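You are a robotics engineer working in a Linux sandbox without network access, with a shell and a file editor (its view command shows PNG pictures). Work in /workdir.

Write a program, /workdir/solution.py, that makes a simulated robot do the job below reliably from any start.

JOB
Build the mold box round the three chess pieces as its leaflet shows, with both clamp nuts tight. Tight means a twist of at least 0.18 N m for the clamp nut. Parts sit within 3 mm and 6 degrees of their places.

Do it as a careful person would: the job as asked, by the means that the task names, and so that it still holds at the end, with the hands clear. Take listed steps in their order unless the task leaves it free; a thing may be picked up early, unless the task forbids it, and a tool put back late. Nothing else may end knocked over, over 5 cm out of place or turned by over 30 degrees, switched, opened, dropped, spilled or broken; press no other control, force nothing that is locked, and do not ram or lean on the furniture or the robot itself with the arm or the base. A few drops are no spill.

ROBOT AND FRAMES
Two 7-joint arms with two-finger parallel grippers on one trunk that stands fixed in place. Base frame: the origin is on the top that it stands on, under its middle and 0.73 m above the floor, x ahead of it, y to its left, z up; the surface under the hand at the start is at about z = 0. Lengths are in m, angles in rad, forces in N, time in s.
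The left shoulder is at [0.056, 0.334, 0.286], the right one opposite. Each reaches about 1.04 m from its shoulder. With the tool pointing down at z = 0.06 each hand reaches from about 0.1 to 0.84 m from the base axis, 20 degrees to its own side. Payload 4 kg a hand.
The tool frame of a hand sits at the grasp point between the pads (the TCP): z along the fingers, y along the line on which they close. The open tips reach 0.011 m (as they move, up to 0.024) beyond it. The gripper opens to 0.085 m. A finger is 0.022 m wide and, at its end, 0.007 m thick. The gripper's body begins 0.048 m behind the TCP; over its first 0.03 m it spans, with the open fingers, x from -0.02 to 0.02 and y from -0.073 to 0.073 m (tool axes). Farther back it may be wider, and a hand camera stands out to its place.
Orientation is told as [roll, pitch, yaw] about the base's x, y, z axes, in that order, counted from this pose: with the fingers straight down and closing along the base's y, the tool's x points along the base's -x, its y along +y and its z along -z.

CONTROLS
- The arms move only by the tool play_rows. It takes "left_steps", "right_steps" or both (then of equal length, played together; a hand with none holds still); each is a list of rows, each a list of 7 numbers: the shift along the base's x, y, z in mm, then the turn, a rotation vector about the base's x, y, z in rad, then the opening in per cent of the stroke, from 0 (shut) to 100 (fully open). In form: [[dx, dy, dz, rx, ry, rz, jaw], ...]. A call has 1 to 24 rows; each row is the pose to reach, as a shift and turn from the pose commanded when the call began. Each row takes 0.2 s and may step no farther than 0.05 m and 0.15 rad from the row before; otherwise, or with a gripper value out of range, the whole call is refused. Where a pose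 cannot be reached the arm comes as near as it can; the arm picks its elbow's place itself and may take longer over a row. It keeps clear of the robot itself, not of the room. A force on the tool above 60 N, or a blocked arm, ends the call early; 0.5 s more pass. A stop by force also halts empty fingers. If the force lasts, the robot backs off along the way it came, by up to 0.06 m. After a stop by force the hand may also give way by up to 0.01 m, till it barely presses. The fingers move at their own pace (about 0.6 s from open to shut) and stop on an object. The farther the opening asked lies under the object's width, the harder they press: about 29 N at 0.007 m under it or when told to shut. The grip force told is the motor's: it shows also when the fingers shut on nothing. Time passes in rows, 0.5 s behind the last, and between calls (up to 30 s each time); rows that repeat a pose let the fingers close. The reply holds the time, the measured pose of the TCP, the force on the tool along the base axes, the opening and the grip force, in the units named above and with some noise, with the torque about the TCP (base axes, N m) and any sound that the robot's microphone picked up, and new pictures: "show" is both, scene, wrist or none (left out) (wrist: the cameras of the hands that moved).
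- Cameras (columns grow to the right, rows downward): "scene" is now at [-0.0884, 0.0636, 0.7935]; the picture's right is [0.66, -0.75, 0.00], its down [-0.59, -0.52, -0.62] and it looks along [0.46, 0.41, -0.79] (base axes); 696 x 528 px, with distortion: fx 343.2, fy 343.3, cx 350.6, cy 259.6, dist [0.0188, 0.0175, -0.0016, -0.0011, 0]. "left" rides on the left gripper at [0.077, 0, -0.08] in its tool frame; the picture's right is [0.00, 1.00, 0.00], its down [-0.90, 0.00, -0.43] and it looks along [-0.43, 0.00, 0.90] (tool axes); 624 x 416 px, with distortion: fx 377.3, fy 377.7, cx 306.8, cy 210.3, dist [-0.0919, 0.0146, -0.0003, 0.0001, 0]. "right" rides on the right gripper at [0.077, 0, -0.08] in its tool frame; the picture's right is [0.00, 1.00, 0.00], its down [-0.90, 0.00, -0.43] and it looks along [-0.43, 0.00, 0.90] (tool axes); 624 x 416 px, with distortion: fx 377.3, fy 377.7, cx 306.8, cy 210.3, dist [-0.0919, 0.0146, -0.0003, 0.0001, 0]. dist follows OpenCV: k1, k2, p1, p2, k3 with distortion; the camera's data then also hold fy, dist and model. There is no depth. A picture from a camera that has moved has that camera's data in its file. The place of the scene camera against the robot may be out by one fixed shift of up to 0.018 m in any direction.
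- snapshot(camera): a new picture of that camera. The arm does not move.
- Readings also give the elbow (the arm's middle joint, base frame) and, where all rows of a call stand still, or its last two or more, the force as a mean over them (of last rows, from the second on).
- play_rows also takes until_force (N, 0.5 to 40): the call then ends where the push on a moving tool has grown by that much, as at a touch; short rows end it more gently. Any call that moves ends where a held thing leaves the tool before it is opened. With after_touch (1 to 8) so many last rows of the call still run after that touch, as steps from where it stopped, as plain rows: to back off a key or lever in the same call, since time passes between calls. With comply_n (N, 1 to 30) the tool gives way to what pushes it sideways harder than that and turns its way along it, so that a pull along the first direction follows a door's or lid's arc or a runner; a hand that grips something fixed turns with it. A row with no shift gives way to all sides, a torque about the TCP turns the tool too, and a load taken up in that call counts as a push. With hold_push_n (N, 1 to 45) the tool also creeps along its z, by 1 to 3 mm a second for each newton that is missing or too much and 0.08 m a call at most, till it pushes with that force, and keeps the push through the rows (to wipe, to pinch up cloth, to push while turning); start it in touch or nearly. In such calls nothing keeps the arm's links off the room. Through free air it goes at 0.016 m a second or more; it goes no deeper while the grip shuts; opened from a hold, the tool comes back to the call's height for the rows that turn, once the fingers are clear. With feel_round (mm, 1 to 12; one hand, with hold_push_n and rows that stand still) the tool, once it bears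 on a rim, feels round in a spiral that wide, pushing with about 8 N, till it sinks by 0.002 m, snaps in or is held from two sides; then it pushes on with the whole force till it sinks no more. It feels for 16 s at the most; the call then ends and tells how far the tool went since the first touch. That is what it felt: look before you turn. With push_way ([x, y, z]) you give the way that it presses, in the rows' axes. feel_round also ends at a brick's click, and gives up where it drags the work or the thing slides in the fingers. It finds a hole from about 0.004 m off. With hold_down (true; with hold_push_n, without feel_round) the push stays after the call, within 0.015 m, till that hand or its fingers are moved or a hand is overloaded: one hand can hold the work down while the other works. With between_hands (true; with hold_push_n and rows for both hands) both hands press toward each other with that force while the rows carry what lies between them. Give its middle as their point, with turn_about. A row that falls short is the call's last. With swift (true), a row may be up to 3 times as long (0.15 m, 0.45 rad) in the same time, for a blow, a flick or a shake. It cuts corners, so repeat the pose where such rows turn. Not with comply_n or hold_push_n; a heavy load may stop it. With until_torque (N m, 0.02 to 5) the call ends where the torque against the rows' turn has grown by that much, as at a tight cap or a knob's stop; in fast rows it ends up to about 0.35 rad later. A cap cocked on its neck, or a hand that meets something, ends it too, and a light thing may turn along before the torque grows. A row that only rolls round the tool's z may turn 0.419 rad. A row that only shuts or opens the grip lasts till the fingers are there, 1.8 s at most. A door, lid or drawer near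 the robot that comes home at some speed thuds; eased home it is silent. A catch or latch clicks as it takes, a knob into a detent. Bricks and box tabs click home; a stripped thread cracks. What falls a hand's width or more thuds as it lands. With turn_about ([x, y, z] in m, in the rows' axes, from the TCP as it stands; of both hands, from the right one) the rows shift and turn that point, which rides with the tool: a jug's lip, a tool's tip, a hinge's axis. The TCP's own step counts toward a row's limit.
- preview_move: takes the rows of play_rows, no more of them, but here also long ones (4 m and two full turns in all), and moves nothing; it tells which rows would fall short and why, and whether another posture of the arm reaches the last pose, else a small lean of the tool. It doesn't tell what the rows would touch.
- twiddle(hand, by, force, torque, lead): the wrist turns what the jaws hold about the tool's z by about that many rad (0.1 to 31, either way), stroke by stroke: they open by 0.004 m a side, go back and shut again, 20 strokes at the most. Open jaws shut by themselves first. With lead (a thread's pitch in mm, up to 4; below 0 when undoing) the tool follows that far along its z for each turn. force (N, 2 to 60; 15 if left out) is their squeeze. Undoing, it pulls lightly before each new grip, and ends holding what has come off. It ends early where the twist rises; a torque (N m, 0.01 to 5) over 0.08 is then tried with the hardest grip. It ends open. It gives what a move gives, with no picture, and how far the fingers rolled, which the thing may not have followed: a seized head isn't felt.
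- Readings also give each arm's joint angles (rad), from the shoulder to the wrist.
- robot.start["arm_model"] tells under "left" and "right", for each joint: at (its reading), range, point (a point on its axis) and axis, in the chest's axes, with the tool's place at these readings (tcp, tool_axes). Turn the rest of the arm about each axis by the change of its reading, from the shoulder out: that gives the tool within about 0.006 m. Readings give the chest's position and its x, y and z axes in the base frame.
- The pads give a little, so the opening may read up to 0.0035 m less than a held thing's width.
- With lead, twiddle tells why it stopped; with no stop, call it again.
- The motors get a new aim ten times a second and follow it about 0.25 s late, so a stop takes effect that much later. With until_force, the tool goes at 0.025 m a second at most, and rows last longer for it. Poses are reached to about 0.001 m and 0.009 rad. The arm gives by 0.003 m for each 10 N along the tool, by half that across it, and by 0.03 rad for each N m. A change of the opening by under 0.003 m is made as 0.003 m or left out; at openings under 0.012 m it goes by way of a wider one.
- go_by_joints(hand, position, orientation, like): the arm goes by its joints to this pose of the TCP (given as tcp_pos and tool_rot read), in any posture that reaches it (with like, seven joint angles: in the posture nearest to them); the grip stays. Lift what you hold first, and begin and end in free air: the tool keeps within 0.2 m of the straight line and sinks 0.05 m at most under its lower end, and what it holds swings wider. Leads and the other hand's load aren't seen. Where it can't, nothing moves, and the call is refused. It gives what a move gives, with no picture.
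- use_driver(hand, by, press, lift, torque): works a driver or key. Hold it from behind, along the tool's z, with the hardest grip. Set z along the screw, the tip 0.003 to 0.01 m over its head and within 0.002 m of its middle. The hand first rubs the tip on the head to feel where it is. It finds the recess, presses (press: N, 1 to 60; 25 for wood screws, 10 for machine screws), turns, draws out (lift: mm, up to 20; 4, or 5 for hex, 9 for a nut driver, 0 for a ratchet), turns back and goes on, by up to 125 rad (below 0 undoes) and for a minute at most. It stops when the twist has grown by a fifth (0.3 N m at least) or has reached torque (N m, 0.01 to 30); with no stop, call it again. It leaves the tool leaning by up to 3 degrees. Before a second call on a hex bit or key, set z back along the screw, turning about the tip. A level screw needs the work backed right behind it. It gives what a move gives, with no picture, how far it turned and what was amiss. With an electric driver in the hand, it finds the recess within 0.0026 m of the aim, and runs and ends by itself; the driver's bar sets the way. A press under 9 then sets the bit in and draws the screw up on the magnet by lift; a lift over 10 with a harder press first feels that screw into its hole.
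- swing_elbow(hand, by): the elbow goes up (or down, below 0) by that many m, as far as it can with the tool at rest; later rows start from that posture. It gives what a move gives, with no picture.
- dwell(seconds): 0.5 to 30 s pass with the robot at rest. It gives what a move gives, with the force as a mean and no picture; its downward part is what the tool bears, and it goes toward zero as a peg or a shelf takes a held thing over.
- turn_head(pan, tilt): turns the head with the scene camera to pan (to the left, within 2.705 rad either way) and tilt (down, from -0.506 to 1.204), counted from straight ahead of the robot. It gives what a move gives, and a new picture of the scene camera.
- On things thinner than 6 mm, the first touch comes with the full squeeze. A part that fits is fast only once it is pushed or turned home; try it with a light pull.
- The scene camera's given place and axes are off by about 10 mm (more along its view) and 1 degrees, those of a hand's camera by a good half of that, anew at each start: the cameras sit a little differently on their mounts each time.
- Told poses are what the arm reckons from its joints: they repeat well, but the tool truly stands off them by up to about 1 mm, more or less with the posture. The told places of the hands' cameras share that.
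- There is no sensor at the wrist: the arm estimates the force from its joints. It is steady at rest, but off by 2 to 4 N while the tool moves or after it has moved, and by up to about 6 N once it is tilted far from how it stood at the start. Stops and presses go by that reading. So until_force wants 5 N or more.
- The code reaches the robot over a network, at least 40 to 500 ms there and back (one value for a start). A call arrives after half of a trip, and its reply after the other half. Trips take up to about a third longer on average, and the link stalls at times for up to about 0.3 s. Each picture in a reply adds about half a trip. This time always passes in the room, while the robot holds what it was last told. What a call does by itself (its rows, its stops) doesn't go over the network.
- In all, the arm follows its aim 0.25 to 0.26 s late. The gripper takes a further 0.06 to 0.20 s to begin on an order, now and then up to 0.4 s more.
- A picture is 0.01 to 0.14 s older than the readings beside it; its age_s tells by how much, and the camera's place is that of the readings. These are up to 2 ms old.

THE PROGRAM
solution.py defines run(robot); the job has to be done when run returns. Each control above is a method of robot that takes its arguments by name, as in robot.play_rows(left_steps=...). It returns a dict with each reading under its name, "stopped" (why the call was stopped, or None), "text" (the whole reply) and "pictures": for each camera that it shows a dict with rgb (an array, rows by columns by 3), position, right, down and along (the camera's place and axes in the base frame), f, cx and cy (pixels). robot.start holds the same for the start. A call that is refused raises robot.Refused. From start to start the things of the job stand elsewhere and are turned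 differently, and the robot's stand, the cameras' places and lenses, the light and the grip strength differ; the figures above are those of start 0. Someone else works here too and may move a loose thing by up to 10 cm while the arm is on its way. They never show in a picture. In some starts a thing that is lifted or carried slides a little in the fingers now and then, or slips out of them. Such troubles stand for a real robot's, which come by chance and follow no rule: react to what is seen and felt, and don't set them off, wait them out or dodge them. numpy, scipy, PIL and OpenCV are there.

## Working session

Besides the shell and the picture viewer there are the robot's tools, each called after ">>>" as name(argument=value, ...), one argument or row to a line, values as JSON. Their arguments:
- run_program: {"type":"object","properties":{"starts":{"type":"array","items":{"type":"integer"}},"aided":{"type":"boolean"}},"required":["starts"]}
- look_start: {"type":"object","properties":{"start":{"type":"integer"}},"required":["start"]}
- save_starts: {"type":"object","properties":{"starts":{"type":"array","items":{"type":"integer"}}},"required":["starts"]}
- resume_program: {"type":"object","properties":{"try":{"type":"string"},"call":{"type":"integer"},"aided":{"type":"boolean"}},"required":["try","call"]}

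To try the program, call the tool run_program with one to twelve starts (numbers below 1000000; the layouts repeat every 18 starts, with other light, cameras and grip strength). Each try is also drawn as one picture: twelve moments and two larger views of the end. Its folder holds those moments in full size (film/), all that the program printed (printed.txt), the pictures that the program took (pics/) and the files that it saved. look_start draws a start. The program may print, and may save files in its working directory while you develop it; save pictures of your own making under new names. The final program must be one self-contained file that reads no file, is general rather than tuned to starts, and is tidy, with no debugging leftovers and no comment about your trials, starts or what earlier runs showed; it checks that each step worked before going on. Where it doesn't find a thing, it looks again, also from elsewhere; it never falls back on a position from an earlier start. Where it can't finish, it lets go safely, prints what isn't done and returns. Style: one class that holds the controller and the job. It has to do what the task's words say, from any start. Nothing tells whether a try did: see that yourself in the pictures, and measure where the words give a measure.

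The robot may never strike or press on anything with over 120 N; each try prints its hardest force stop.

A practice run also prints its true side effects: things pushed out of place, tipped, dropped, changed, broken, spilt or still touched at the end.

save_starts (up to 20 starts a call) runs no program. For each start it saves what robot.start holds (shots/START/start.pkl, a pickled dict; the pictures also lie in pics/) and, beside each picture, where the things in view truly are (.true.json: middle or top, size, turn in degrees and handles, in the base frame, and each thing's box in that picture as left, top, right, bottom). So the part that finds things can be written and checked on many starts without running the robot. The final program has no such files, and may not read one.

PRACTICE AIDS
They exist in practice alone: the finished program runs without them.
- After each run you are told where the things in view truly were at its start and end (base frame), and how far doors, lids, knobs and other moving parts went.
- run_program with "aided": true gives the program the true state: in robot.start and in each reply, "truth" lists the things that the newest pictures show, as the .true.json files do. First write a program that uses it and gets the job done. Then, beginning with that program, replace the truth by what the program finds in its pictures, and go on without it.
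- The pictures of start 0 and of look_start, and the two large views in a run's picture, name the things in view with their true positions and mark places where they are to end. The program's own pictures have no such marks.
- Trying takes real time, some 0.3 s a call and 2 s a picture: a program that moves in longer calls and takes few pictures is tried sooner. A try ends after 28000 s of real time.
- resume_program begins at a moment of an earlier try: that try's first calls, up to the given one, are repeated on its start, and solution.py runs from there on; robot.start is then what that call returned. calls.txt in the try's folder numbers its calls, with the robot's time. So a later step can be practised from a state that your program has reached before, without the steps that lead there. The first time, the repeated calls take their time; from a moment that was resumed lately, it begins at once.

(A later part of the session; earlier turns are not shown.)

```bash
cd /workdir; cat src/30_arm.py
```

```text
# ----------------------------------------------------------------------------
# Gripper and arm
# ----------------------------------------------------------------------------

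HANDS = ("left", "right")
STROKE = 0.085
CAMERA_AT = np.array([0.077, 0.0, -0.08])
CAMERA_LOOKS = np.array([-0.43, 0.0, 0.903])


def tip_reach(opening):
    """How far the finger tips stand beyond the TCP."""
    return np.sqrt(0.0575 ** 2 - (opening / 2 - 0.0057) ** 2) - 0.033


def gripper_boxes(opening):
    """The gripper as boxes (middle, half size) in the tool frame; the fingers come first."""
    inner, tip = opening * 500, tip_reach(opening) * 1000
    finger = [(11, inner, inner + 7.5, tip - 38, tip), (8, inner + 7, inner + 14, tip - 40, tip - 9),
              (14, inner, inner + 32, tip - 58, tip - 38)]
    spans = [(-x, x, side * a, side * b, low, high) for x, a, b, low, high in finger for side in (-1, 1)]
    spans += [(-20, 20, -max(66, inner + 32), max(66, inner + 32), -95, min(tip - 58, -40)),
              (-45, 45, -45, 45, -330, -80), (-62, -38, -18, 18, -112, -68),
              (40, 104, -20, 20, -115, -70), (40, 95, -48, 48, -162, -132)]
    spans = np.array(spans).reshape(-1, 3, 2) / 1000
    return spans.mean(2), np.abs(np.diff(spans)[..., 0]) / 2


def finger_mesh(opening):
    middles, halves = (1000 * array[:6] for array in gripper_boxes(opening))
    return joined(*(block(h[0] + 1, h[1] + 0.5, m[2] - h[2], m[2] + h[2] + 1, m[0], m[1], colour=BLACK)
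                    for m, h in zip(middles, halves)))


def box_gap(pose, boxes, cloud, within=0.04):
    """The least distance, up to `within`, between points and boxes that ride on a pose."""
    middles, halves = boxes
    points = carry(inverse(pose), cloud)
    near = (points > (middles - halves).min(0) - within) & (points < (middles + halves).max(0) + within)
    beyond = np.abs(points[near.all(1)][:, None] - middles) - halves
    gaps = np.linalg.norm(np.maximum(beyond, 0), axis=2) + np.minimum(beyond.max(2), 0)
    return gaps.min(initial=within)


def lowest(pose, boxes):
    middles, halves = boxes
    return (carry(pose, middles)[:, 2] - halves @ np.abs(pose[2, :3])).min()


def tool_rotation(yaw, pitch=0.0, roll=0.0):
    return Rotation.from_euler("xyz", (roll, pitch, yaw)).as_matrix() @ TOOL_DOWN


def tool_angles(pose):
    """Roll, pitch and yaw as the robot tells them."""
    return Rotation.from_matrix(pose[:3, :3] @ TOOL_DOWN).as_euler("xyz")


def arm_of(model, chest):
    points = carry(chest, model["point"])
    axes = np.array(model["axis"]) @ chest[:3, :3].T
    tool = chest @ pose_of(model["tcp"], Rotation.from_matrix(np.array(model["tool_axes"]).T).as_matrix())
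    return SimpleNamespace(at=np.array(model["at"]), limits=np.array(model["range"]), points=points,
                           axes=axes / np.linalg.norm(axes, axis=1)[:, None], tool=tool, shoulder=points[1])


def forward(arm, joints):
    """The tool's pose and its Jacobian."""
    rotation, shift, points, axes = np.eye(3), np.zeros(3), [], []
    for point, axis, angle in zip(arm.points, arm.axes, joints - arm.at):
        points.append(rotation @ point + shift)
        axes.append(rotation @ axis)
        rotation = rotation @ turn(axis * angle)
        shift = points[-1] - rotation @ point
    tool = pose_of(shift, rotation) @ arm.tool
    return tool, np.vstack([np.cross(axes, tool[:3, 3] - np.array(points)).T, np.array(axes).T])


def follow(arm, joints, pose, rounds, mobility=np.ones(7)):
    """The joints that reach a pose by the least motion, or None."""
    for _ in range(rounds):
        tool, jacobian = forward(arm, joints)
        error = np.r_[pose[:3, 3] - tool[:3, 3], cv2.Rodrigues(pose[:3, :3] @ tool[:3, :3].T)[0][:, 0]]
        if np.abs(error).max() < 0.001:
            return joints
        jacobian = jacobian * mobility
        step = jacobian.T @ np.linalg.solve(jacobian @ jacobian.T + 1e-4 * np.eye(6), error)
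        joints = joints + step * min(1, 0.6 / np.abs(step).max())
    return None


def slack(arm, joints):
    """How far the joints are from their ends; a nearly straight elbow counts as an end."""
    if joints is None:
        return -1.0
    return min((joints - arm.limits[:, 0]).min(), (arm.limits[:, 1] - joints).min(), (joints[3] - 0.2) / 2)


def upright_posture(arm, pose):
    """The joints for a pose with the elbow up, or None."""
    wrist = pose[:3, 3] - pose[:3, 2] * np.linalg.norm(arm.points[5] - arm.tool[:3, 3]) - arm.shoulder
    if not 0.235 < np.linalg.norm(wrist) < 0.735:
        return None
    bearing, way = np.arctan2(wrist[1], wrist[0]), np.sign(arm.axes[0, 2])
    seed = [way * bearing, 0.6, 0, 1.6, 0, 0.95, np.pi - way * (bearing - tool_angles(pose)[2])]
    joints = follow(arm, np.array(seed), pose, 25, np.array([1, 1, 0, 1, 1, 1, 1]))
    return None if joints is None else (joints + np.pi) % (2 * np.pi) - np.pi


def route(start, goal, height, extra_turn, pivot=None):
    """Poses up to a height, across (straight, or round a pivot) and down to the goal."""
    first, last = tool_angles(start), tool_angles(goal)
    last[2] = first[2] + (last[2] - first[2] + np.pi) % (2 * np.pi) - np.pi + extra_turn
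    a, b = (np.r_[pose[:2, 3], max(height, pose[2, 3])] for pose in (start, goal))
    path = line(start, pose_of(a, start[:3, :3]))
    count = int(max(np.linalg.norm(b - a) / 0.012, np.abs(last - first).max() / 0.06)) + 1
    for t in np.arange(1, count + 1) / count:
        at = a + t * (b - a)
        if pivot is not None:
            u, v = (complex(*(end[:2] - pivot[:2])) for end in (a, b))
            spot = np.exp(np.log(u) + t * (np.log(v) - np.log(u)))
            at[:2] = pivot[:2] + [spot.real, spot.imag]
        path.append(pose_of(at, tool_rotation(*(first + t * (last - first))[::-1])))
    return path + line(path[-1], goal)[1:]


def between(a, b, t):
    rotation = turn(t * turn_vector(b[:3, :3] @ a[:3, :3].T)) @ a[:3, :3]
    return pose_of(a[:3, 3] + t * (b[:3, 3] - a[:3, 3]), rotation)


def step_between(a, b):
    """The shift and the turn from one pose to another, in base axes."""
    return np.r_[b[:3, 3] - a[:3, 3], turn_vector(b[:3, :3] @ a[:3, :3].T)]


def line(start, goal):
    step = step_between(start, goal)
    count = int(max(np.linalg.norm(step[:3]) / 0.012, np.linalg.norm(step[3:]) / 0.06)) + 1
    return [between(start, goal, t) for t in np.arange(count + 1) / count]


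def paced(path, stride, eased):
    """One pose per row along a path, at most `stride` m and 0.125 rad apart."""
    steps = np.array([step_between(a, b) for a, b in zip(path, path[1:])])
    cost = np.maximum(np.linalg.norm(steps[:, :3], axis=1) / stride, np.linalg.norm(steps[:, 3:], axis=1) / 0.125)
    marks = np.r_[0, np.cumsum(cost + 1e-6)]
    speeds = np.ones(int(np.ceil(marks[-1])))
    if eased:
        speeds = np.r_[0.4, speeds, 0.4]
    places = np.interp(np.cumsum(speeds) / speeds.sum() * marks[-1], marks, np.arange(len(path)))
    lows = np.minimum(places.astype(int), len(path) - 2)
    return [between(path[k], path[k + 1], at - k) for k, at in zip(lows, places)]


def rod(a, b, radius):
    """Points on a rod with round ends."""
    k = np.arange(100) + 0.5
    ring = np.sqrt(1 - (1 - k / 50) ** 2)
    ball = radius * np.c_[ring * np.cos(2.4 * k), ring * np.sin(2.4 * k), 1 - k / 50]
    return (np.linspace(a, b, int(np.linalg.norm(np.subtract(a, b)) / 0.03) + 2)[:, None] + ball).reshape(-1, 3)


def trunk_cloud(arms):
    """Points on the trunk, the mast and the arms' columns."""
    return np.vstack([rod((0, 0, 0), (0, 0, 0.3), 0.055), rod((-0.05, 0, 0.3), (-0.05, 0, 0.8), 0.04)]
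                     + [rod(arm.points[0] * [1, 1, 0], arm.shoulder - 0.04 * UP, 0.055) for arm in arms]
                     + [rod(arm.shoulder, arm.shoulder, 0.075) for arm in arms])


def aimed_tool(target, distance, yaw, slant):
    """The tool's pose when its camera has the target a little above the middle of its picture."""
    sight = np.array([-0.3, 0.0, 0.954])
    rotation = tool_rotation(yaw, 0.305 - slant)
    return pose_of(target - rotation @ (distance * sight + CAMERA_AT), rotation)


def grasps_of(kind, lean):
    """Poses of the tool in a part's frame, as (spin, how far off its middle, pose)."""
    for hold, spin in product(kind.holds, range(kind.spins)):
        rotation = tool_rotation(2 * np.pi * spin / kind.spins, lean)
        pose = pose_of(hold - rotation[:, 2] * (tip_reach(kind.width) - kind.deep), rotation)
        low = lowest(pose, gripper_boxes(kind.width))
        yield spin, abs(hold[0]), shifted(pose, UP * max(0, kind.floor - low))
```

```bash
cd /workdir; cat src/40_vision.py
```

```text
# ----------------------------------------------------------------------------
# Vision. A body is a pair (mesh, pose); a view is a picture without distortion.
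# ----------------------------------------------------------------------------

# The mix of red, green and blue that falls off at the rim of each colour.
EDGE_KEYS = {BLUE: (-1, 0, 1), WHITE: (1, 0, 0), PURPLE: (0.8, -1, 0.2), GREEN: (-0.5, 1, -0.5),
             IVORY: (1, 0, -1), YELLOW: (1, 0, -1), ORANGE: (1, -0.5, -0.5), WOOD: (1, 0, -1),
             PAPER: (0.2, 0.2, 0.2)}
# Least hue, greatest hue and least saturation.
HUES = {BLUE: (205, 240, 0.3), PURPLE: (246, 290, 0.22), GREEN: (105, 160, 0.2), IVORY: (32, 58, 0.12),
        YELLOW: (32, 58, 0.16), ORANGE: (18, 42, 0.35), WOOD: (18, 45, 0.2)}
# BLENDS[a, b]: a thing of colour a can't be made out next to one of colour b; the last column is the table.
BLENDS = np.eye(PAPER + 1, PAPER + 2, dtype=bool)
BLENDS[:, [STEEL, BLACK, PAPER]] = True
BLENDS[np.ix_([IVORY, YELLOW, WOOD], [IVORY, YELLOW, ORANGE, WOOD])] = True


def colour_cast(rgb):
    """The commonest near-grey of a picture, as a share of its green."""
    pixels = cv2.blur(rgb.astype("f4"), (5, 5))[::4, ::4].reshape(-1, 3)
    pixels = pixels[(pixels.min(1) > 35) & (pixels.max(1) < 240)]
    casts, cast = np.log(pixels / pixels[:, 1:2]), np.zeros(3)
    for radius in (0.22, 0.12, 0.07, 0.05, 0.04):
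        near = casts[np.linalg.norm(casts - cast, axis=1) < radius]
        if len(near) > 50:
            cast = np.median(near, axis=0)
    return np.exp(cast)


def view_of(picture, cast):
    height, width = picture["rgb"].shape[:2]
    f, border = picture["f"], np.array([28, 18])
    lens = np.array([[f, 0, picture["cx"]], [0, picture.get("fy", f), picture["cy"]], [0, 0, 1]])
    centre = lens[:2, 2] + border
    u, v = cv2.initUndistortRectifyMap(
        lens, np.array(picture.get("dist", np.zeros(5)), float), None,
        np.array([[f, 0, centre[0]], [0, f, centre[1]], [0, 0, 1]]),
        (width + 2 * border[0], height + 2 * border[1]), cv2.CV_32FC1)
    rgb = cv2.remap((picture["rgb"] / cast).astype("f4"), u, v, cv2.INTER_CUBIC, borderMode=cv2.BORDER_REPLICATE)
    axes = np.array([picture["right"], picture["down"], picture["along"]]).T
    told = pose_of(picture["position"], Rotation.from_matrix(axes).as_matrix())
    hsv = cv2.cvtColor(cv2.GaussianBlur(np.maximum(rgb, 0), (0, 0), 0.9) / 255, cv2.COLOR_RGB2HSV)
    return SimpleNamespace(rgb=rgb, hsv=hsv, f=f, centre=centre, told=told, pose=told, fingers=[],
                           valid=(u > 1) & (u < width - 2) & (v > 1) & (v < height - 2))


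def grown(mask, pixels):
    return cv2.dilate(mask.astype("u1"), np.ones((2 * pixels + 1,) * 2)) > 0


def paper_mask(view):
    """Where a picture is bright and has print on it."""
    grey = view.rgb.mean(2)
    blank = cv2.morphologyEx(grey, cv2.MORPH_CLOSE, np.ones((7, 7)))
    bright = blank > 1.35 * np.percentile(grey[view.valid], 30)
    printed = grown(bright & (grey < 0.7 * blank), 14) & bright & (view.hsv[..., 1] < 0.3)
    return ~grown(~grown(printed, 8), 8) & view.valid


def colour_mask(view, colour):
    if colour == PAPER:
        return paper_mask(view)
    low, high, vivid = HUES[colour]
    hue, saturation, value = np.moveaxis(view.hsv, 2, 0)
    return (hue > low) & (hue < high) & (saturation > vivid) & (saturation * value > 0.035) & view.valid


def flatten(view, points):
    """Pixels of points in the camera's frame."""
    return points[..., :2] / np.maximum(points[..., 2:], 1e-3) * view.f + view.centre


def project(view, points):
    return flatten(view, carry(inverse(view.pose), points))


def on_level(view, pixel, z):
    ray = view.pose[:3, :3] @ np.r_[(np.asarray(pixel) - view.centre) / view.f, 1]
    return view.pose[:3, 3] + ray * (z - view.pose[2, 3]) / min(ray[2], -0.05)


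def sample(image, pixels):
    grid = pixels.astype("f4")
    return cv2.remap(image.astype("f4", copy=False), grid[..., 0], grid[..., 1], cv2.INTER_LINEAR)


def front_faces(view, bodies):
    """The triangles that face the camera, in its frame, and their colours."""
    corners = np.concatenate([carry(inverse(view.pose) @ pose, mesh.points)[mesh.faces] for mesh, pose in bodies])
    front = np.linalg.det(corners) < -1e-14
    return corners[front], np.concatenate([mesh.colours for mesh, _ in bodies])[front]


def first_hit(view, corners, pixels):
    """For each pixel the nearest triangle (or -1) and its depth."""
    flat = flatten(view, corners)
    near = np.flatnonzero(((flat.max(1) >= pixels.min(0)) & (flat.min(1) <= pixels.max(0))).all(1)
                          | (corners[..., 2].min(1) < 0.001))
    if not len(near):
        return np.full(len(pixels), -1), np.full(len(pixels), np.inf)
    rays = np.c_[(pixels - view.centre) / view.f, np.ones(len(pixels))].astype("f4")
    maps = np.linalg.inv(corners[near]).astype("f4")
    a, b, c = (rays @ maps[:, :, k].T for k in range(3))
    nearness = (a + b + c) * ((a >= 0) & (b >= 0) & (c >= 0))
    best = nearness.max(1)
    return np.where(best > 0, near[nearness.argmax(1)], -1), 1 / np.maximum(best, 1e-6)


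def silhouette(view, bodies):
    mask = np.zeros(view.valid.shape, "u1")
    if bodies:
        corners = front_faces(view, bodies)[0]
        corners = corners[corners[..., 2].min(1) > 0.01]
        for triangle in np.round(flatten(view, corners) * 8).astype("i4"):
            cv2.fillConvexPoly(mask, triangle, 1, shift=3)
    return mask > 0


def outline(view, mesh, pose, others, count=260):
    """Points on a body's rim that are in sight, with the outward normal in the picture."""
    points = carry(inverse(view.pose) @ pose, mesh.points)
    front = np.linalg.det(points[mesh.faces]) < 0
    a, b, face, other = mesh.edges.T
    rim = (front[face] != front[other]) & (np.minimum(points[a, 2], points[b, 2]) > 0.03)
    rim &= np.isin(mesh.colours[face], list(EDGE_KEYS))
    a, b, colour = np.where(front[face], a, b)[rim], np.where(front[face], b, a)[rim], mesh.colours[face[rim]]
    run = flatten(view, points[b]) - flatten(view, points[a])
    length = np.hypot(*run.T) + 1e-9
    spacing = np.clip(length.sum() / (3 * count), 1.5, 5.0)
    along = np.arange(spacing / 2, length.sum(), spacing)
    k = np.searchsorted(np.cumsum(length), along)
    t = 1 + (along - np.cumsum(length)[k]) / length[k]
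    t = (t * points[a[k], 2] / (t * points[a[k], 2] + (1 - t) * points[b[k], 2]))[:, None]
    spots = points[a[k]] * (1 - t) + points[b[k]] * t
    pixels = flatten(view, spots)
    inside = ((pixels > 5) & (pixels < np.array(view.valid.shape[::-1]) - 6)).all(1)
    k, spots, pixels = k[inside], spots[inside], pixels[inside]
    normals, seen = np.c_[-run[k, 1], run[k, 0]] / length[k, None], np.ones(len(k), bool)
    if len(k):
        corners, colours = front_faces(view, [(mesh, pose)] + others + view.fingers)
        colours = np.r_[colours, -1]
        seen = first_hit(view, corners, pixels + 0.05 * normals)[1] > spots[:, 2] - 0.001
        for offset in (-2, -1, 1, 3):
            beside = pixels + offset * normals
            there = colours[first_hit(view, corners, beside)[0]]
            seen &= there == colour[k] if offset < 0 else ~BLENDS[colour[k], there]
            seen &= view.valid[beside[:, 1].astype(int), beside[:, 0].astype(int)]
    return SimpleNamespace(points=carry(inverse(pose) @ view.pose, spots[seen]), pixels=pixels[seen],
                           normals=normals[seen], colours=colour[k][seen])


def find_edges(view, rim, reach):
    """How far along its normal each rim point has an edge in the picture, and how clear that is."""
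    steps = np.arange(-reach - 1.5, reach + 1.51, 0.5)
    lines = rim.pixels[:, None] + steps[:, None] * rim.normals[:, None]
    sideways = (rim.normals[:, ::-1] * [1, -1])[:, None]
    profiles = np.mean([sample(view.rgb, lines + side * sideways) for side in (-1.2, 0, 1.2)], axis=0)
    profiles = (profiles[:, 1:] + profiles[:, :-1]) / 2
    key = np.einsum("nsc,nc->ns", profiles, np.array([EDGE_KEYS[colour] for colour in rim.colours]))
    light = np.where(rim.colours[:, None] == PAPER, 1, profiles.sum(2) + 1)
    # This is nought where only the shading changes.
    drop = (key[:, :-3] * light[:, 3:] - key[:, 3:] * light[:, :-3]) / light.mean(1, keepdims=True)
    before, here, after, offsets = drop[:, :-2], drop[:, 1:-1], drop[:, 2:], steps[3:-3]
    peaks = np.where((here >= before) & (here > after), here, 0)
    best = np.arange(len(key)), (peaks * np.exp(-0.5 * (offsets / reach) ** 2)).argmax(1)
    bend = np.minimum(before[best] - 2 * here[best] + after[best], -1e-6)
    offset = offsets[best[1]] + np.clip(0.25 * (before[best] - after[best]) / bend, -0.25, 0.25)
    return offset, np.clip((peaks[best] - 3) / 8, 0, 1)


def fit(views, mesh, pose, doubt, others=(), reaches=(8, 4, 2.5), axes=None):
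    """Moves a body till its rim lies on the edges in the pictures.

    doubt: how far it may be from `pose` (three shifts and three turns, about the pose `axes`).
    The result's support is the share of the rim that the pictures bear out.
    """
    axes = pose_of(pose[:3, 3]) if axes is None else axes
    local, state = inverse(axes) @ pose, np.zeros(7)
    scale = np.r_[doubt, 0.25]
    result = SimpleNamespace(pose=pose, support=0.0, count=0, miss=np.inf)
    for reach in reaches:
        rows, offsets, weights = [], [], []
        for view in views:
            rim = outline(view, mesh, result.pose, list(others))
            if len(rim.pixels):
                offset, weight = find_edges(view, rim, reach)
                seen = carry(inverse(view.pose) @ result.pose, rim.points)
                pull = np.c_[rim.normals, -(rim.normals * seen[:, :2]).sum(1) / seen[:, 2]] * view.f / seen[:, 2:]
                pull = pull @ (view.pose[:3, :3].T @ axes[:3, :3])
                lever = carry(inverse(axes) @ result.pose, rim.points) - state[:3]
                rows.append(np.c_[pull, np.cross(lever, pull), rim.colours != WHITE])
                offsets.append(offset - state[6] * (rim.colours != WHITE))
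                weights.append(weight)
        if sum(map(len, rows)) < 12:
            return SimpleNamespace(pose=pose, support=0.0, count=0, miss=np.inf)
        rows, offsets, weights = np.vstack(rows) * scale, np.concatenate(offsets), np.concatenate(weights)
        trust, step = min(1.0, 60 / len(rows)) / 0.3 ** 2, np.zeros(7)
        for width in np.geomspace(reach, max(0.5, reach / 5), 5):
            robust = trust * weights / (1 + ((offsets - rows @ step) / width) ** 2) ** 2
            step = np.linalg.solve((rows.T * robust) @ rows + np.eye(7), (rows.T * robust) @ offsets - state / scale)
        state = state + step * scale
        misses = np.abs(offsets - rows @ step)
        result = SimpleNamespace(pose=axes @ nudge(state[:6]) @ local, count=len(rows),
                                 support=np.mean((misses < 1.0) & (weights > 0.2)),
                                 miss=np.mean(np.where(weights > 0.2, np.minimum(misses, 2), 2)))
    return result


def doubt_of(level, height, tilt, yaw):
    """Doubts in mm and degrees as the six numbers that `fit` takes."""
    return np.r_[np.array([level, level, height]) / 1000, np.radians([tilt, tilt, yaw])]


def agreement(view, mesh, pose, others=()):
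    """How well a body's colour fills just its shape in a picture, and the share of it that is in sight."""
    points = carry(inverse(view.pose) @ pose, mesh.points)
    if points[:, 2].max() < 0.05:
        return 0.0, 0.0
    size = np.array(view.valid.shape[::-1])
    flat = np.clip(flatten(view, points), -size, 2 * size)
    step = max(np.sqrt(np.ptp(flat, axis=0).prod() / 900), 1)
    grid = np.dstack(np.meshgrid(*(np.arange(low - 3 * step, high + 3 * step, step)
                                   for low, high in zip(flat.min(0), flat.max(0)))))
    pixels, own = grid.reshape(-1, 2), front_faces(view, [(mesh, pose)])[0]
    shape = first_hit(view, own, pixels)[0] >= 0
    corners, colours = front_faces(view, [(mesh, pose)] + list(others) + view.fingers)
    hit = first_hit(view, corners, pixels)[0]
    colour, there = mesh.colours[0], np.r_[colours, -1][hit]
    valid = sample(view.valid, grid).ravel() > 0.9
    mine = (hit >= 0) & (hit < len(own)) & (there == colour) & valid
    round_it = grown(shape.reshape(grid.shape[:2]), 3).ravel() & ~mine & ~BLENDS[colour, there] & valid
    coloured = sample(colour_mask(view, colour), grid).ravel() > 0.5
    return ((coloured & mine).sum() / max((mine | coloured & round_it).sum(), 1),
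            mine.sum() / max(shape.sum(), 1))


def search(views, kind, others=()):
    """The level pose at which a kind's pattern agrees best with the pictures, and how well (up to 1)."""
    pattern, fields, layers = kind.pattern, [], []
    for view in views:
        known = view.valid & ~silhouette(view, list(others) + view.fingers)
        fields.append(np.dstack([(2.0 * colour_mask(view, kind.colour) - 1) * known, known]).astype("f4"))
    xs, ys = np.arange(-0.3, 0.95, pattern.cell), np.arange(-1.1, 1.1, pattern.cell)
    for z in np.unique(pattern.points[:, 2]):
        ground = np.dstack(np.meshgrid(xs, ys, z))
        total = sum(sample(field, project(view, ground)) for view, field in zip(views, fields))
        layers.append((total[..., 0] / np.maximum(total[..., 1], 1), pattern.points[:, 2] == z))
    half = int(np.linalg.norm(pattern.points[:, :2], axis=1).max() / pattern.cell) + 1
    best = (None, -np.inf)
    for yaw in np.radians(np.arange(0, 180 if len(layers) == 1 else 360, 4)):
        u, v = np.round(pattern.points @ turn((0, 0, yaw))[:2].T / pattern.cell).astype(int).T + half
        scores = 0
        for layer, rows in layers:
            kernel = np.zeros((2 * half + 1,) * 2, "f4")
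            np.add.at(kernel, (v[rows], u[rows]), pattern.weights[rows])
            scores = scores + cv2.filter2D(layer, -1, kernel, borderType=cv2.BORDER_CONSTANT)
        row, column = np.unravel_index(scores.argmax(), scores.shape)
        if scores[row, column] > best[1]:
            best = (flat_pose(xs[column], ys[row], 0, yaw), scores[row, column])
    return best


def blobs(view, colour, bodies):
    """The middles of patches of a colour, of a small part's size, that the bodies don't account for."""
    alike = [body for body in bodies if BLENDS[colour, body[0].colours[0]]]
    mask = colour_mask(view, colour) & ~grown(silhouette(view, alike + view.fingers), 3)
    stats, middles = cv2.connectedComponentsWithStats(grown(~grown(~mask, 1), 1).astype("u1"))[2:]
    found = []
    for area, middle in zip(stats[1:, cv2.CC_STAT_AREA], middles[1:]):
        distance = np.linalg.norm(on_level(view, middle, 0.02) - view.pose[:3, 3])
        if distance < 0.6 and 0.012 < np.sqrt(area) * distance / view.f < 0.07:
            found.append(middle)
    return found


def turned_by_grooves(view, pose):
    """A post's pose, turned so that its grooves lie where the picture has them, and how plain that is."""
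    patch = np.array([(x, y, 68.7) for x in (6.2, 7.2, 8.2) for y in (-1.5, 0, 1.5)]) / 1000
    turns = [pose @ flat_pose(0, 0, 0, k * np.pi / 2) for k in range(4)]
    top = np.median(sample(view.rgb, project(view, carry(pose, patch - [0.0072, 0, 0]))[None])[0], axis=0)
    unlike = np.array([np.linalg.norm(sample(view.rgb, project(view, carry(way, patch))[None])[0] - top, axis=1).mean()
                       for way in turns]) / (np.linalg.norm(top) + 1)
    pairs = np.log(unlike + 0.03) + np.log(np.roll(unlike, -1) + 0.03)
    return turns[pairs.argmax()], pairs.max() - np.sort(pairs)[-2]


def fit_rack(views, pose, others):
    """The rack and the walls in it, or nothing. Of its four ways round, one has the walls on the vivid orange."""
    options = []
    for k in range(4):
        rack = pose @ flat_pose(0, 0, 0, k * np.pi / 2)
        for reaches in ((10, 5), (4, 2.5)):
            walls = [thing_of(kind, rack @ flat_pose(0, y / 1000, RACK_FLOOR / 1000)) for kind, y in RACK_SLOTS]
            bodies = [body_of(wall) for wall in walls]
            result = fit(views, KINDS["rack"].mesh, rack, doubt_of(8, 0.3, 0.1, 4), others + bodies, reaches)
            rack = result.pose
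        vivid = np.concatenate([view.hsv[..., 1][silhouette(view, bodies) & view.valid] for view in views])
        if result.support > 0.5 and len(vivid):
            options.append((vivid.mean(), [thing_of("rack", rack)] + walls))
    return max(options, key=lambda option: option[0], default=(0, []))[1]


def fit_frame(views, pose, others):
    result = fit(views, KINDS["frame"].mesh, shifted(pose, 0.01 * UP), doubt_of(8, 5, 6, 4), others, (12, 8, 4, 2.5))
    return [thing_of("frame", result.pose)] if result.support > 0.5 else []


def solve_mounts(sightings, guess):
    """The base's pose and each camera's true pose on its told one, and the error that is left.

    sightings: (hand, the camera's told pose, the base's pose as that camera saw it).
    """
    hands = sorted({hand for hand, _, _ in sightings})
    corners = np.c_[rectangle(0.1, 0.05), np.zeros(4)]

    def unpack(x):
        return (guess @ flat_pose(x[0], x[1], 0, x[2]),
                {hand: nudge(x[3 + 6 * k:9 + 6 * k]) for k, hand in enumerate(hands)})

    def errors(x):
        base, mounts = unpack(x)
        return np.array([carry(told @ mounts[hand] @ seen, corners) - carry(base, corners)
                         for hand, told, seen in sightings])

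    def residuals(x):
        return np.r_[errors(x).ravel() / 0.001, x[3:] / np.tile([0.006, 0.006, 0.01, 0.01, 0.01, 0.01], len(hands))]

    x = least_squares(residuals, np.zeros(3 + 6 * len(hands)), x_scale=0.01).x
    return (*unpack(x), np.linalg.norm(errors(x), axis=2).mean(1).max())
```

```bash
cd /workdir; sed -n 1,330p src/50_class.py
```

```text
# ----------------------------------------------------------------------------
# The job
# ----------------------------------------------------------------------------

FLIGHT = 0.112          # the least height of the hand and its load on their way, above the studs
HIGH = 0.42             # a height from which the arm may go by its joints, above the leaflets
LEANS = np.radians([0, 10, 20, 30, 40, 50])
TOUCH = 9               # N that end a careful descent
PITCH = 1.25            # mm a turn, of the studs' thread
TIGHT = 0.25            # N m


class MoldBoxBuilder:
    """The controller and the job. A step that goes wrong raises RuntimeError and is tried anew."""

    def __init__(self, robot):
        self.robot = robot
        self.readings = dict(robot.start)
        chest = pose_of(robot.start["chest position"], np.array(robot.start["chest axes"]).T)
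        self.arms = {hand: arm_of(robot.start["arm_model"][hand], chest) for hand in HANDS}
        self.trunk = trunk_cloud(self.arms.values())
        self.parked = {hand: self.arm_cloud(hand) for hand in HANDS}
        self.jaws = {hand: STROKE for hand in HANDS}
        self.casts = {name: [colour_cast(picture["rgb"])] for name, picture in robot.start["pictures"].items()}
        self.mounts = {}
        self.active = None
        self.load = None
        self.base = None
        self.things = []
        self.overview, self.album = [], []
        self.steps = leaflet_steps()

    # ---- Controller ----

    def call(self, control, **arguments):
        reply = getattr(self.robot, control)(**arguments)
        self.readings.update(reply)
        return reply

    def tool(self, hand):
        return pose_of(self.readings[hand + "_tcp_pos"], tool_rotation(*self.readings[hand + "_tool_rot"][::-1]))

    def joints(self, hand):
        return np.array(self.readings[hand + "_joint angles"])

    def width(self, hand):
        return self.readings[hand + "_gripper_width"]

    def play(self, hand, poses, **options):
        """Plays one row for each pose; tells whether the hand got to the last."""
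        for batch in np.array_split(np.array(poses), (len(poses) + 23) // 24):
            steps = [step_between(self.tool(hand), pose) * [1000, 1000, 1000, 1, 1, 1] for pose in batch]
            rows = [[*map(float, step), float(100 * self.jaws[hand] / STROKE)] for step in steps]
            stopped = self.call("play_rows", **{hand + "_steps": rows}, **options)["stopped"]
            if stopped or (np.abs(step_between(self.tool(hand), batch[-1])) > [0.005] * 3 + [0.04] * 3).any():
                return False
        return True

    def follow_path(self, hand, path, stride=0.03):
        return self.play(hand, paced(path, stride, True) + path[-1:])

    def move(self, hand, goal, stride=0.03):
        return self.follow_path(hand, line(self.tool(hand), goal), stride)

    def descend(self, hand, goal, stride=0.005):
        """Goes straight to a pose, or to where the hand or its load first bears on something."""
        return self.play(hand, paced(line(self.tool(hand), goal), stride, False), until_force=TOUCH)

    def set_jaws(self, hand, opening):
        self.jaws[hand] = min(opening, STROKE)
        self.play(hand, [self.tool(hand)] * 2)

    def lowest_point(self, hand, pose):
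        low = lowest(pose, gripper_boxes(self.load_width(hand)))
        if self.load:
            low = min(low, carry(pose @ self.load.grip, KINDS[self.load.kind].mesh.points)[:, 2].min())
        return low

    def load_width(self, hand):
        return KINDS[self.load.kind].width if self.load else self.jaws[hand]

    def rise(self, hand):
        """Takes the hand straight up to the height of flight."""
        pose = self.tool(hand)
        short = FLIGHT - self.lowest_point(hand, pose)
        if short > 0.002:
            self.move(hand, shifted(pose, UP * short), 0.015)

    def arm_cloud(self, hand):
        tool, elbow = self.tool(hand), self.readings[hand + "_elbow"]
        wrist = carry(tool, (0, 0, -0.31))
        return np.vstack([rod(self.arms[hand].shoulder, elbow, 0.07), rod(elbow, wrist, 0.06),
                          rod(wrist, carry(tool, (0, 0, -0.08)), 0.11)])

    def cloud(self, hand, without=(), above=-1.0):
        """Points on all that a hand could run into while the other one is parked."""
        points = np.vstack([carry(thing.pose, KINDS[thing.kind].cloud) for thing in self.things
                            if not any(thing is other for other in without)]
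                           + [self.trunk, self.parked[HANDS[hand == "left"]]])
        return points[points[:, 2] > above]

    def passable(self, hand, path, cloud):
        """Whether the joints can follow a path with the hand and its load clear of everything."""
        arm, joints, boxes = self.arms[hand], self.joints(hand), gripper_boxes(self.load_width(hand))
        least = min(slack(arm, joints) - 0.01, 0.05)
        for pose in path:
            joints = follow(arm, joints, pose, 6)
            if slack(arm, joints) < least:
                return False
        gaps = [box_gap(pose, boxes, cloud) for pose in path[::2] + path[-1:]]
        if self.load:
            kind = KINDS[self.load.kind]
            box = kind.middle[None], kind.half[None]
            gaps = np.minimum(gaps, [box_gap(pose @ self.load.grip, box, cloud) for pose in path[::2] + path[-1:]])
        return min(gaps) >= min(0.012, gaps[0] - 0.002, gaps[-1] - 0.002)

    def find_route(self, hand, goal):
        start, cloud = self.tool(hand), self.cloud(hand, above=FLIGHT - 0.01)
        floor = max(pose[2, 3] + FLIGHT - self.lowest_point(hand, pose) for pose in (start, goal))
        for height, extra_turn, pivot in product((floor, floor + 0.07, floor + 0.19), (0, 2 * np.pi, -2 * np.pi),
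                                                 (None, self.arms[hand].shoulder)):
            path = route(start, goal, height, extra_turn, pivot)
            if abs(tool_angles(start)[2] - tool_angles(goal)[2]) < 7 and self.passable(hand, path, cloud):
                return path
        return None

    def resting_pose(self, hand, bearing, radius, yaw):
        return pose_of(self.arms[hand].shoulder * [1, 1, 0] + [radius * np.cos(bearing), radius * np.sin(bearing), HIGH],
                       tool_rotation(yaw))

    def go_by_joints(self, hand, pose):
        self.call("go_by_joints", hand=hand, position=pose[:3, 3].tolist(), orientation=tool_angles(pose).tolist(),
                  like=upright_posture(self.arms[hand], pose).tolist())

    def unwind(self, hand, goal):
        """Goes high up and from there, by the joints, to an easy posture on the goal's side."""
        pose, shoulder = self.tool(hand), self.arms[hand].shoulder
        bearings = [np.arctan2(*(carry(end, (0, 0, -0.31)) - shoulder)[1::-1]) for end in (pose, goal)]
        if pose[2, 3] < HIGH - 0.02:
            high = self.resting_pose(hand, bearings[0], 0.4, tool_angles(pose)[2])
            self.follow_path(hand, self.find_route(hand, high) or route(pose, high, 0, 0))
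        if self.tool(hand)[2, 3] > HIGH - 0.03:
            self.go_by_joints(hand, self.resting_pose(hand, bearings[1], 0.4, bearings[1] + np.pi))

    def travel(self, hand, goal):
        """Takes a hand through free air to a pose, with the other hand parked."""
        if self.active not in (None, hand):
            self.park(self.active)
        self.active = hand
        self.rise(hand)
        for _ in range(3):
            path = self.find_route(hand, goal)
            arrived = path is not None and self.follow_path(hand, path, 0.03 if self.load else 0.045)
            self.check_load(hand)
            if arrived:
                if abs(self.joints(hand)[2]) > 0.5:
                    self.call("swing_elbow", hand=hand, by=0.3)
                return
            self.unwind(hand, goal)
        raise RuntimeError(f"the {hand} hand found no way")

    def park(self, hand):
        bearing = 1.6 if hand == "left" else -1.6
        goal, self.active = self.resting_pose(hand, bearing, 0.27, bearing + np.pi), None
        self.rise(hand)
        self.unwind(hand, goal)
        if self.tool(hand)[2, 3] > HIGH - 0.03:
            self.go_by_joints(hand, goal)
        self.parked[hand] = self.arm_cloud(hand)

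    def strain(self, hand, pose, opening, cloud, least=0.001):
        """How awkward a pose is for the joints and how cramped; infinite where it can't be had."""
        margin = slack(self.arms[hand], upright_posture(self.arms[hand], pose))
        if margin < 0.08:
            return np.inf
        gap = box_gap(pose, gripper_boxes(opening), cloud)
        return 0.08 / margin + 0.004 / gap if gap > least else np.inf

    def effort(self, hand, pose):
        """How far a hand has to go and to turn for a pose."""
        turning = np.abs(upright_posture(self.arms[hand], pose) - self.joints(hand)).max()
        return 0.06 * turning + (0.3 if self.active not in (None, hand) else 0)

    # ---- Looking ----

    def look(self, camera, picture=None):
        picture = picture or self.robot.snapshot(camera=camera)["pictures"][camera]
        self.casts[camera].append(colour_cast(picture["rgb"]))
        view = view_of(picture, np.median(self.casts[camera], axis=0))
        view.camera, view.pose = camera, view.told @ self.mounts.get(camera, np.eye(4))
        if camera in HANDS:
            view.fingers = [(finger_mesh(self.width(camera)), self.tool(camera))]
        return view

    def look_round(self):
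        """Pictures of the whole table from the head."""
        return [self.look("scene", self.call("turn_head", pan=pan, tilt=1.0)["pictures"]["scene"])
                for pan in (0.75, 0.0, -0.75)]

    def bodies(self, without=None):
        return [body_of(thing) for thing in self.things if thing is not without]

    def vantages(self, hand, target, distance, avoid=()):
        """Poses from which a hand's camera sees a point, best first, unlike the yaws to avoid."""
        cloud, found = self.cloud(hand, above=FLIGHT - 0.01), []
        for slant in (0.0, 0.3, -0.3, 0.6, -0.6, 0.9, -0.9):
            for yaw in np.arange(0.15, 2 * np.pi, np.pi / 8):
                pose = aimed_tool(target, distance * (1 + 0.4 * slant ** 2), yaw, slant)
                cost = self.strain(hand, pose, STROKE, cloud, 0.02)
                sight = carry(pose, CAMERA_AT) - target
                along = np.clip((cloud - target) @ sight / (sight @ sight), 0, 1)[:, None]
                if (cost < np.inf and lowest(pose, gripper_boxes(0)) > FLIGHT
                        and np.linalg.norm(cloud - target - along * sight, axis=1).min() > 0.025):
                    cost += sum(np.exp(3 * np.cos(yaw - other) - 3) for other in avoid)
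                    found.append((cost + abs(slant) + self.effort(hand, pose), pose))
            if len(found) >= 10:
                break
        return sorted(found, key=lambda option: option[0])

    def look_at(self, target, distance, hands=None, avoid=()):
        """A picture of a point from the hand that is best placed for it, or None."""
        options = [(cost, hand, pose) for hand in hands or self.mounts
                   for cost, pose in self.vantages(hand, target, distance, avoid)[:2]]
        for _, hand, pose in sorted(options, key=lambda option: option[0])[:2]:
            try:
                self.travel(hand, pose)
                return self.look(hand)
            except RuntimeError as trouble:
                print(trouble)
        return None

    def fit_base(self, views, pose, doubt, reaches=(8, 4, 2.5)):
        """Fits the base alone; the parts on it and round it only hide some of it."""
        others = self.bodies(self.base) + ([(KINDS[self.load.kind].mesh, self.tool(self.active) @ self.load.grip)]
                                           if self.load else [])
        return fit(views, KINDS["base"].mesh, pose, doubt, others, reaches)

    def find_base(self, view):
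        """The base's pose as one picture shows it, from afar or with a camera yet to be calibrated."""
        pose = search([view], KINDS["base"], [body_of(thing) for thing in self.things if thing.kind == "leaflet"])[0]
        results = []
        for yaw in (0, np.pi):
            result = self.fit_base([view], pose @ flat_pose(0, 0, 0, yaw), doubt_of(12, 12, 1, 4), (16, 12, 6))
            results.append(self.fit_base([view], result.pose, doubt_of(5, 5, 2, 2), (6, 3, 2.5)))
        return min(results, key=lambda result: result.miss)

    def calibrate(self):
        """Finds how each hand's camera sits on its mount, from looks at the base from all round."""
        sightings, self.album = [], []
        for hand in HANDS:
            yaws = []
            for along in (0.05, -0.05, 0.03, -0.03, 0.0, 0.0):
                view = self.look_at(carry(self.base.pose, (along, 0, 0)), 0.27 + 0.01 * len(yaws), [hand], yaws)
                if view is None:
                    break
                yaws.append(tool_angles(self.tool(hand))[2])
                result = self.find_base(view)
                if result.support > 0.7:
                    self.album.append(view)
                    sightings.append((hand, view.told, inverse(view.pose) @ result.pose))
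                    self.base.pose = flat_pose(*result.pose[:2, 3], 0, yaw_of(result.pose))
                if sum(sighting[0] == hand for sighting in sightings) == 4:
                    break
        if len(sightings) < 3:
            raise RuntimeError("the mold base was not seen well enough")
        self.base.pose, self.mounts, error = solve_mounts(sightings, self.base.pose)
        if error > 0.002:
            self.mounts = {}
            raise RuntimeError("the looks at the mold base don't agree")
        for view in self.album:
            view.pose = view.told @ self.mounts[view.camera]

    def get_bearings(self):
        """Finds the leaflets and the base from the head, then calibrates the hand cameras."""
        for hand in HANDS:
            self.move(hand, shifted(self.tool(hand), UP * (HIGH - self.tool(hand)[2, 3])))
            self.park(hand)
        self.things, self.overview = [], self.look_round()
        for _ in range(4):
            pose, score = search(self.overview, KINDS["leaflet"], self.bodies())
            if score < 0.6:
                break
            self.things.append(thing_of("leaflet", pose))
        pose, score = search(self.overview, KINDS["base"], self.bodies())
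        if score < 0.25:
            raise RuntimeError("the mold base is not in sight")
        self.base = thing_of("base", pose)
        self.things.append(self.base)
        self.calibrate()

    def known(self, kind):
        return [thing for thing in self.things if thing.kind == kind]

    def forget(self, thing):
        self.things = [other for other in self.things if other is not thing]

    def recognise(self, view, pixel, names, others):
        """The small part that best explains the patch round a pixel, as (score, kind, pose)."""
        options = []
        for name in names:
            kind = KINDS[name]
            spot = on_level(view, pixel, kind.cloud[:, 2].mean())
            for yaw in (0, 0.52, 1.05) if name == "post" else (0,):
                doubt = doubt_of(8, 0.2, 0.05, 15 if name == "post" else 0.01)
                result = fit([view], kind.mesh, flat_pose(*spot[:2], 0, yaw), doubt, others, (10, 5, 2.5))
                score, in_sight = agreement(view, kind.mesh, result.pose, others)
                if in_sight > 0.6 and score > 0.65 and result.support > 0.4:
                    options.append((score - 0.15 * result.miss, name, result.pose))
        return max(options, key=lambda option: option[0], default=None)

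    def notice(self, view):
        """Brings the small loose parts up to date with a picture."""
        for colour, names in SMALL_PARTS.items():
            for part in [part for name in names for part in self.loose(name)]:
                distance = np.linalg.norm(middle_of(part) - view.pose[:3, 3])
                score, in_sight = agreement(view, *body_of(part), self.bodies(part))
                if in_sight < 0.7 or (score > 0.6 and distance > 1.1 * part.seen_from) or distance > 0.6:
                    continue
                pixel = project(view, carry(part.pose, KINDS[part.kind].cloud.mean(0)))
                found = self.recognise(view, pixel, names, self.bodies(part))
                if found:
                    self.adopt(part, view, *found[1:])
                elif score < 0.5:
                    self.forget(part)
            for pixel in blobs(view, colour, self.bodies()):
                found = self.recognise(view, pixel, names, self.bodies())
                if found and all(apart(found[2], thing.pose) > 0.018 for thing in self.things):
                    self.things.append(thing_of(None, np.eye(4)))
```

```bash
cd /workdir; sed -n 330,600p src/50_class.py
```

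```text
                    self.things.append(thing_of(None, np.eye(4)))
                    self.adopt(self.things[-1], view, *found[1:])

    def adopt(self, part, view, kind, pose):
        """Takes over what a picture shows of a part. It is sure once a close look bears out an earlier one."""
        distance = np.linalg.norm(pose[:3, 3] - view.pose[:3, 3])
        part.sure = distance < 0.3 and apart(part.pose, pose) < 0.006
        if kind == "post":
            pose, plain = turned_by_grooves(view, pose)
            part.sure &= plain > 0.4
        part.kind, part.pose, part.seen_from = kind, pose, distance

    def loose(self, kind):
        seated = [seat.part for step in self.steps for seat in step]
        return [thing for thing in self.known(kind) if not any(thing is part for part in seated)]

    def lookouts(self, centre):
        """Points of the table to look at, nearest to a centre first."""
        points = [centre * [1, 1, 0] + [0.2 * i, 0.24 * j, 0] for i, j in product(range(-3, 4), repeat=2)]
        points = [point for point in points if point[0] > 0.02 and np.linalg.norm(point[:2] - centre[:2]) < 0.6]
        return sorted(points, key=lambda point: np.linalg.norm(point - centre))

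    def locate(self, name, views):
        """Finds the rack or the frame roughly in some pictures, then measures it from two sides."""
        kind = KINDS[name]
        pose, score = search(views, kind, self.bodies())
        if score < 0.3:
            return
        views, yaws = [], []
        for _ in range(2):
            view = self.look_at(pose[:3, 3], 0.33, avoid=yaws)
            if view is not None:
                views.append(view)
                yaws.append(tool_angles(self.tool(view.camera))[2])
        pose, score = search(views, kind, self.bodies()) if views else (None, 0)
        if score > 0.4:
            self.things += (fit_rack if name == "rack" else fit_frame)(views, pose, self.bodies())
        self.album += views

    def survey(self):
        """Looks over the table round the base till all the kit is found."""
        for name in ("frame", "rack"):
            self.locate(name, self.overview + self.album)
        for view in self.album:
            self.notice(view)
        for target in self.lookouts(self.base.pose[:3, 3])[1:]:
            if all(len(self.known(seat.kind)) >= sum(other.kind == seat.kind for other in step)
                   for step in self.steps for seat in step):
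                break
            self.scan(target, 0.42)
        for leaflet in self.known("leaflet"):
            result = fit(self.album, *body_of(leaflet), doubt_of(20, 0.5, 0.3, 4), self.bodies(leaflet), (24, 12, 6, 3))
            if result.support > 0.35:
                leaflet.pose = result.pose

    def scan(self, target, distance, avoid=()):
        """Looks at a point of the table for whatever is still missing."""
        view = self.look_at(target, distance, avoid=avoid)
        if view is not None:
            self.album.append(view)
            for name in ("frame", "rack"):
                if not self.known(name) and not (self.load and self.load.kind == name):
                    self.locate(name, [view])
            self.notice(view)

    def seek(self, kind, centre):
        """Looks for a part, near where it was first, then farther off and from other sides."""
        for distance in (0.36, 0.3):
            for target in self.lookouts(centre):
                self.scan(target, distance, [tool_angles(self.tool(self.active))[2]] if self.active else [])
                if self.loose(kind):
                    return
        raise RuntimeError(f"no {kind} was found")

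    def track_base(self, view):
        """Brings the base's pose, and that of the parts on it, up to date; tells whether it was seen."""
        result = self.fit_base([view], self.base.pose, doubt_of(2, 0.4, 0.1, 1))
        if result.support < 0.55 or result.count < 40:
            return False
        self.shift_base(result.pose)
        return True

    def shift_base(self, pose):
        pose = flat_pose(*pose[:2, 3], 0, yaw_of(pose))
        for seat in (seat for step in self.steps for seat in step if seat.part):
            seat.part.pose = pose @ inverse(self.base.pose) @ seat.part.pose
        self.base.pose = pose

    # ---- Planning ----

    def hover_over(self, pose, kind, grasp):
        """The tool's pose over a grasp, high enough for the part to clear everything."""
        return shifted(pose @ grasp, UP * (FLIGHT - min(lowest(pose @ grasp, gripper_boxes(kind.width)),
                                                        carry(pose, kind.mesh.points)[:, 2].min())))

    def handling(self, hand, kind, pose, grasp, cloud):
        """The strain of holding a part at a pose in this grasp, and of the way up from there."""
        opening = kind.width + kind.room
        if (pose @ grasp)[2, 2] > -0.5 or lowest(pose @ grasp, gripper_boxes(kind.width)) < 0.001:
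            return np.inf
        low = self.strain(hand, pose @ grasp, opening, cloud)
        return low if low == np.inf else max(low, self.strain(hand, self.hover_over(pose, kind, grasp), opening, cloud))

    def plan(self, parts, targets):
        """The easiest way to take one of the parts to one of the targets (seat, pose), or None."""
        kind, best = KINDS[parts[0].kind], SimpleNamespace(cost=np.inf)
        for size, hand, sign in product(LEANS, self.mounts, (1, -1)):
            if 2 * size >= best.cost or (size == 0 and sign < 0):
                continue
            grasps, cloud = list(grasps_of(kind, sign * size)), self.cloud(hand, parts)
            picks = []
            for part in parts:
                around = self.cloud(hand, [part])
                for k, (_, off, grasp) in enumerate(grasps):
                    cost = self.handling(hand, kind, part.pose, grasp, around) + 2 * size + 8 * off
                    if cost < np.inf:
                        cost += self.effort(hand, part.pose @ grasp) + part.failed.count((hand, sign * size, k))
                        picks.append((cost, part, k))
            places = {}
            for cost, part, k in sorted(picks, key=lambda pick: pick[0])[:6]:
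                for (number, (seat, pose)), way in product(enumerate(targets), range(kind.turns)):
                    if cost >= best.cost or (seat and seat.kind == "nut" and size):
                        break
                    turned_pose = pose @ flat_pose(0, 0, 0, 2 * np.pi * way / kind.turns)
                    key = number, k // kind.spins, (k + way * kind.spins // kind.turns) % kind.spins
                    if key not in places:
                        places[key] = self.handling(hand, kind, turned_pose, grasps[k][2], cloud)
                    if cost + places[key] < best.cost:
                        postures = [upright_posture(self.arms[hand], at @ grasps[k][2]) for at in (part.pose, turned_pose)]
                        total = cost + places[key] + 0.04 * np.abs(postures[0] - postures[1]).max()
                        if total < best.cost:
                            best = SimpleNamespace(cost=total, hand=hand, part=part, grasp=grasps[k][2], seat=seat,
                                                   name=(hand, sign * size, k), target=turned_pose)
        return best if best.cost < np.inf else None

    def plan_for(self, parts, seats):
        return self.plan(parts, [(seat, self.base.pose @ seat.pose) for seat in seats])

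    # ---- Handling ----

    def measure(self, part, view):
        """Brings a part's pose up to date from close by; tells whether it is sure."""
        if part.kind == "frame" or "wall" in part.kind:
            doubt = doubt_of(4, 3, 3, 3) if part.kind == "frame" else np.array([2, 0.6, 0.3, 10, 3, 8]) / 1000
            result = fit([view], *body_of(part), doubt, self.bodies(part), axes=part.pose)
            part.sure = result.support > (0.6 if part.kind == "frame" else 0.3)
            if part.sure:
                part.pose = result.pose
            else:
                self.forget(part)
        self.notice(view)
        return part.sure and any(thing is part for thing in self.things)

    def approach(self, seats):
        """Hovers over a part for one of the seats and returns the plan for it, once a close look bears it out."""
        name, centre = seats[0].kind, self.base.pose[:3, 3]
        parts, plan = self.loose(name), None
        for _ in range(8):
            if not parts:
                self.seek(name, centre)
                parts = self.loose(name)
            plan = plan or self.plan_for(parts, seats)
            if plan is None:
                raise RuntimeError(f"no way to take the {name}")
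            part, kind, hand = plan.part, KINDS[name], plan.hand
            self.jaws[hand] = kind.width + kind.room
            self.travel(hand, self.hover_over(part.pose, kind, plan.grasp))
            centre, plan = part.pose[:3, 3], None
            if self.measure(part, self.look(hand)) and part.kind == name:
                plan = self.plan_for([part], seats)
                step = plan and step_between(self.tool(hand), self.hover_over(part.pose, kind, plan.grasp))
                if plan and plan.hand == hand and np.linalg.norm(step[:3]) < 0.02 and np.linalg.norm(step[3:]) < 0.3:
                    return plan
            parts = self.loose(name)
        raise RuntimeError(f"the {name} could not be made out")

    def check_load(self, hand):
        if self.load and self.width(hand) < KINDS[self.load.kind].width - 0.0042:
            name, self.load = self.load.kind, None
            raise RuntimeError(f"the {name} slipped out of the fingers")

    def pick(self, plan):
        hand, part, kind = plan.hand, plan.part, KINDS[plan.part.kind]
        goal = part.pose @ plan.grasp
        top = carry(part.pose, kind.mesh.points)[:, 2].max()
        part.failed.append(plan.name)
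        self.move(hand, self.hover_over(part.pose, kind, plan.grasp))
        self.descend(hand, shifted(goal, UP * (top + 0.006 - lowest(goal, gripper_boxes(kind.width)))), 0.01)
        self.descend(hand, goal)
        if np.linalg.norm(self.tool(hand)[:3, 3] - goal[:3, 3]) > 0.003:
            raise RuntimeError(f"the fingers did not get round the {part.kind}")
        self.set_jaws(hand, 0)
        if not -0.0042 < self.width(hand) - kind.width < 0.002:
            self.set_jaws(hand, kind.width + kind.room)
            raise RuntimeError(f"the fingers did not close on the {part.kind}")
        self.forget(part)
        part.failed.pop()
        self.load, part.grip = part, inverse(self.tool(hand)) @ part.pose
        self.rise(hand)
        self.check_load(hand)

    def feel_grip(self, hand, view):
        """Brings the load's pose in the fingers up to date."""
        kind, tool = KINDS[self.load.kind], self.tool(hand)
        doubt = np.array([1.5, 0.5, 2, 8, 50, 8]) / 1000
        if self.load.kind == "frame":
            doubt[3] = 0.04
        result = fit([view], kind.mesh, tool @ self.load.grip, doubt, self.bodies(), (12, 6, 3, 2.5), axes=tool)
        if result.support > 0.4:
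            self.load.grip = inverse(tool) @ result.pose
        return result

    def insert(self, plan):
        """Carries the load to its seat and lets it down into it."""
        hand, part, seat = plan.hand, self.load, plan.seat
        way = inverse(self.base.pose) @ plan.target

        def goal(height):
            return shifted(self.base.pose @ way, UP * height) @ inverse(part.grip)

        self.travel(hand, goal(max(FLIGHT - seat.pose[2, 3], seat.depth + 0.015)))
        for height in (seat.depth + 0.008, seat.depth + 0.004):
            view = self.look(hand)
            self.feel_grip(hand, view)
            if not self.track_base(view):
                raise RuntimeError("the mold base is not where it was")
            self.move(hand, goal(height + 0.004), 0.012)
            self.check_load(hand)
        self.descend(hand, goal(-0.0015 + (seat.depth if part.kind == "nut" else 0)), 0.003)
        return (inverse(self.base.pose @ way) @ self.tool(hand) @ part.grip)[2, 3]

    def release(self, hand):
        part, kind = self.load, KINDS[self.load.kind]
        part.pose, self.load = self.tool(hand) @ part.grip, None
        self.things.append(part)
        self.set_jaws(hand, kind.width + kind.room * 0.7)

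    def fill(self, seats):
        """Brings a part to one of the seats, which are all of one kind."""
        plan = self.approach(seats)
        self.pick(plan)
        self.insert(plan)
        if plan.part.kind == "nut":
            self.tighten(plan)
        self.release(plan.hand)
        self.rise(plan.hand)
        plan.seat.part = plan.part
        plan.part.pose = plan.target
        self.track_base(self.look(plan.hand))

    def tighten(self, plan):
        for _ in range(5):
            reply = self.call("twiddle", hand=plan.hand, by=20, force=20, torque=TIGHT, lead=PITCH)
            print(reply["text"])
            if reply["stopped"]:
                break

    def run(self):
        self.get_bearings()
        self.survey()
        for step in self.steps:
            while any(seat.part is None for seat in step):
                free = [seat for seat in step if seat.part is None]
                self.fill([seat for seat in free if seat.kind == free[0].kind])
        self.park(self.active)


def run(robot):
    MoldBoxBuilder(robot).run()
```

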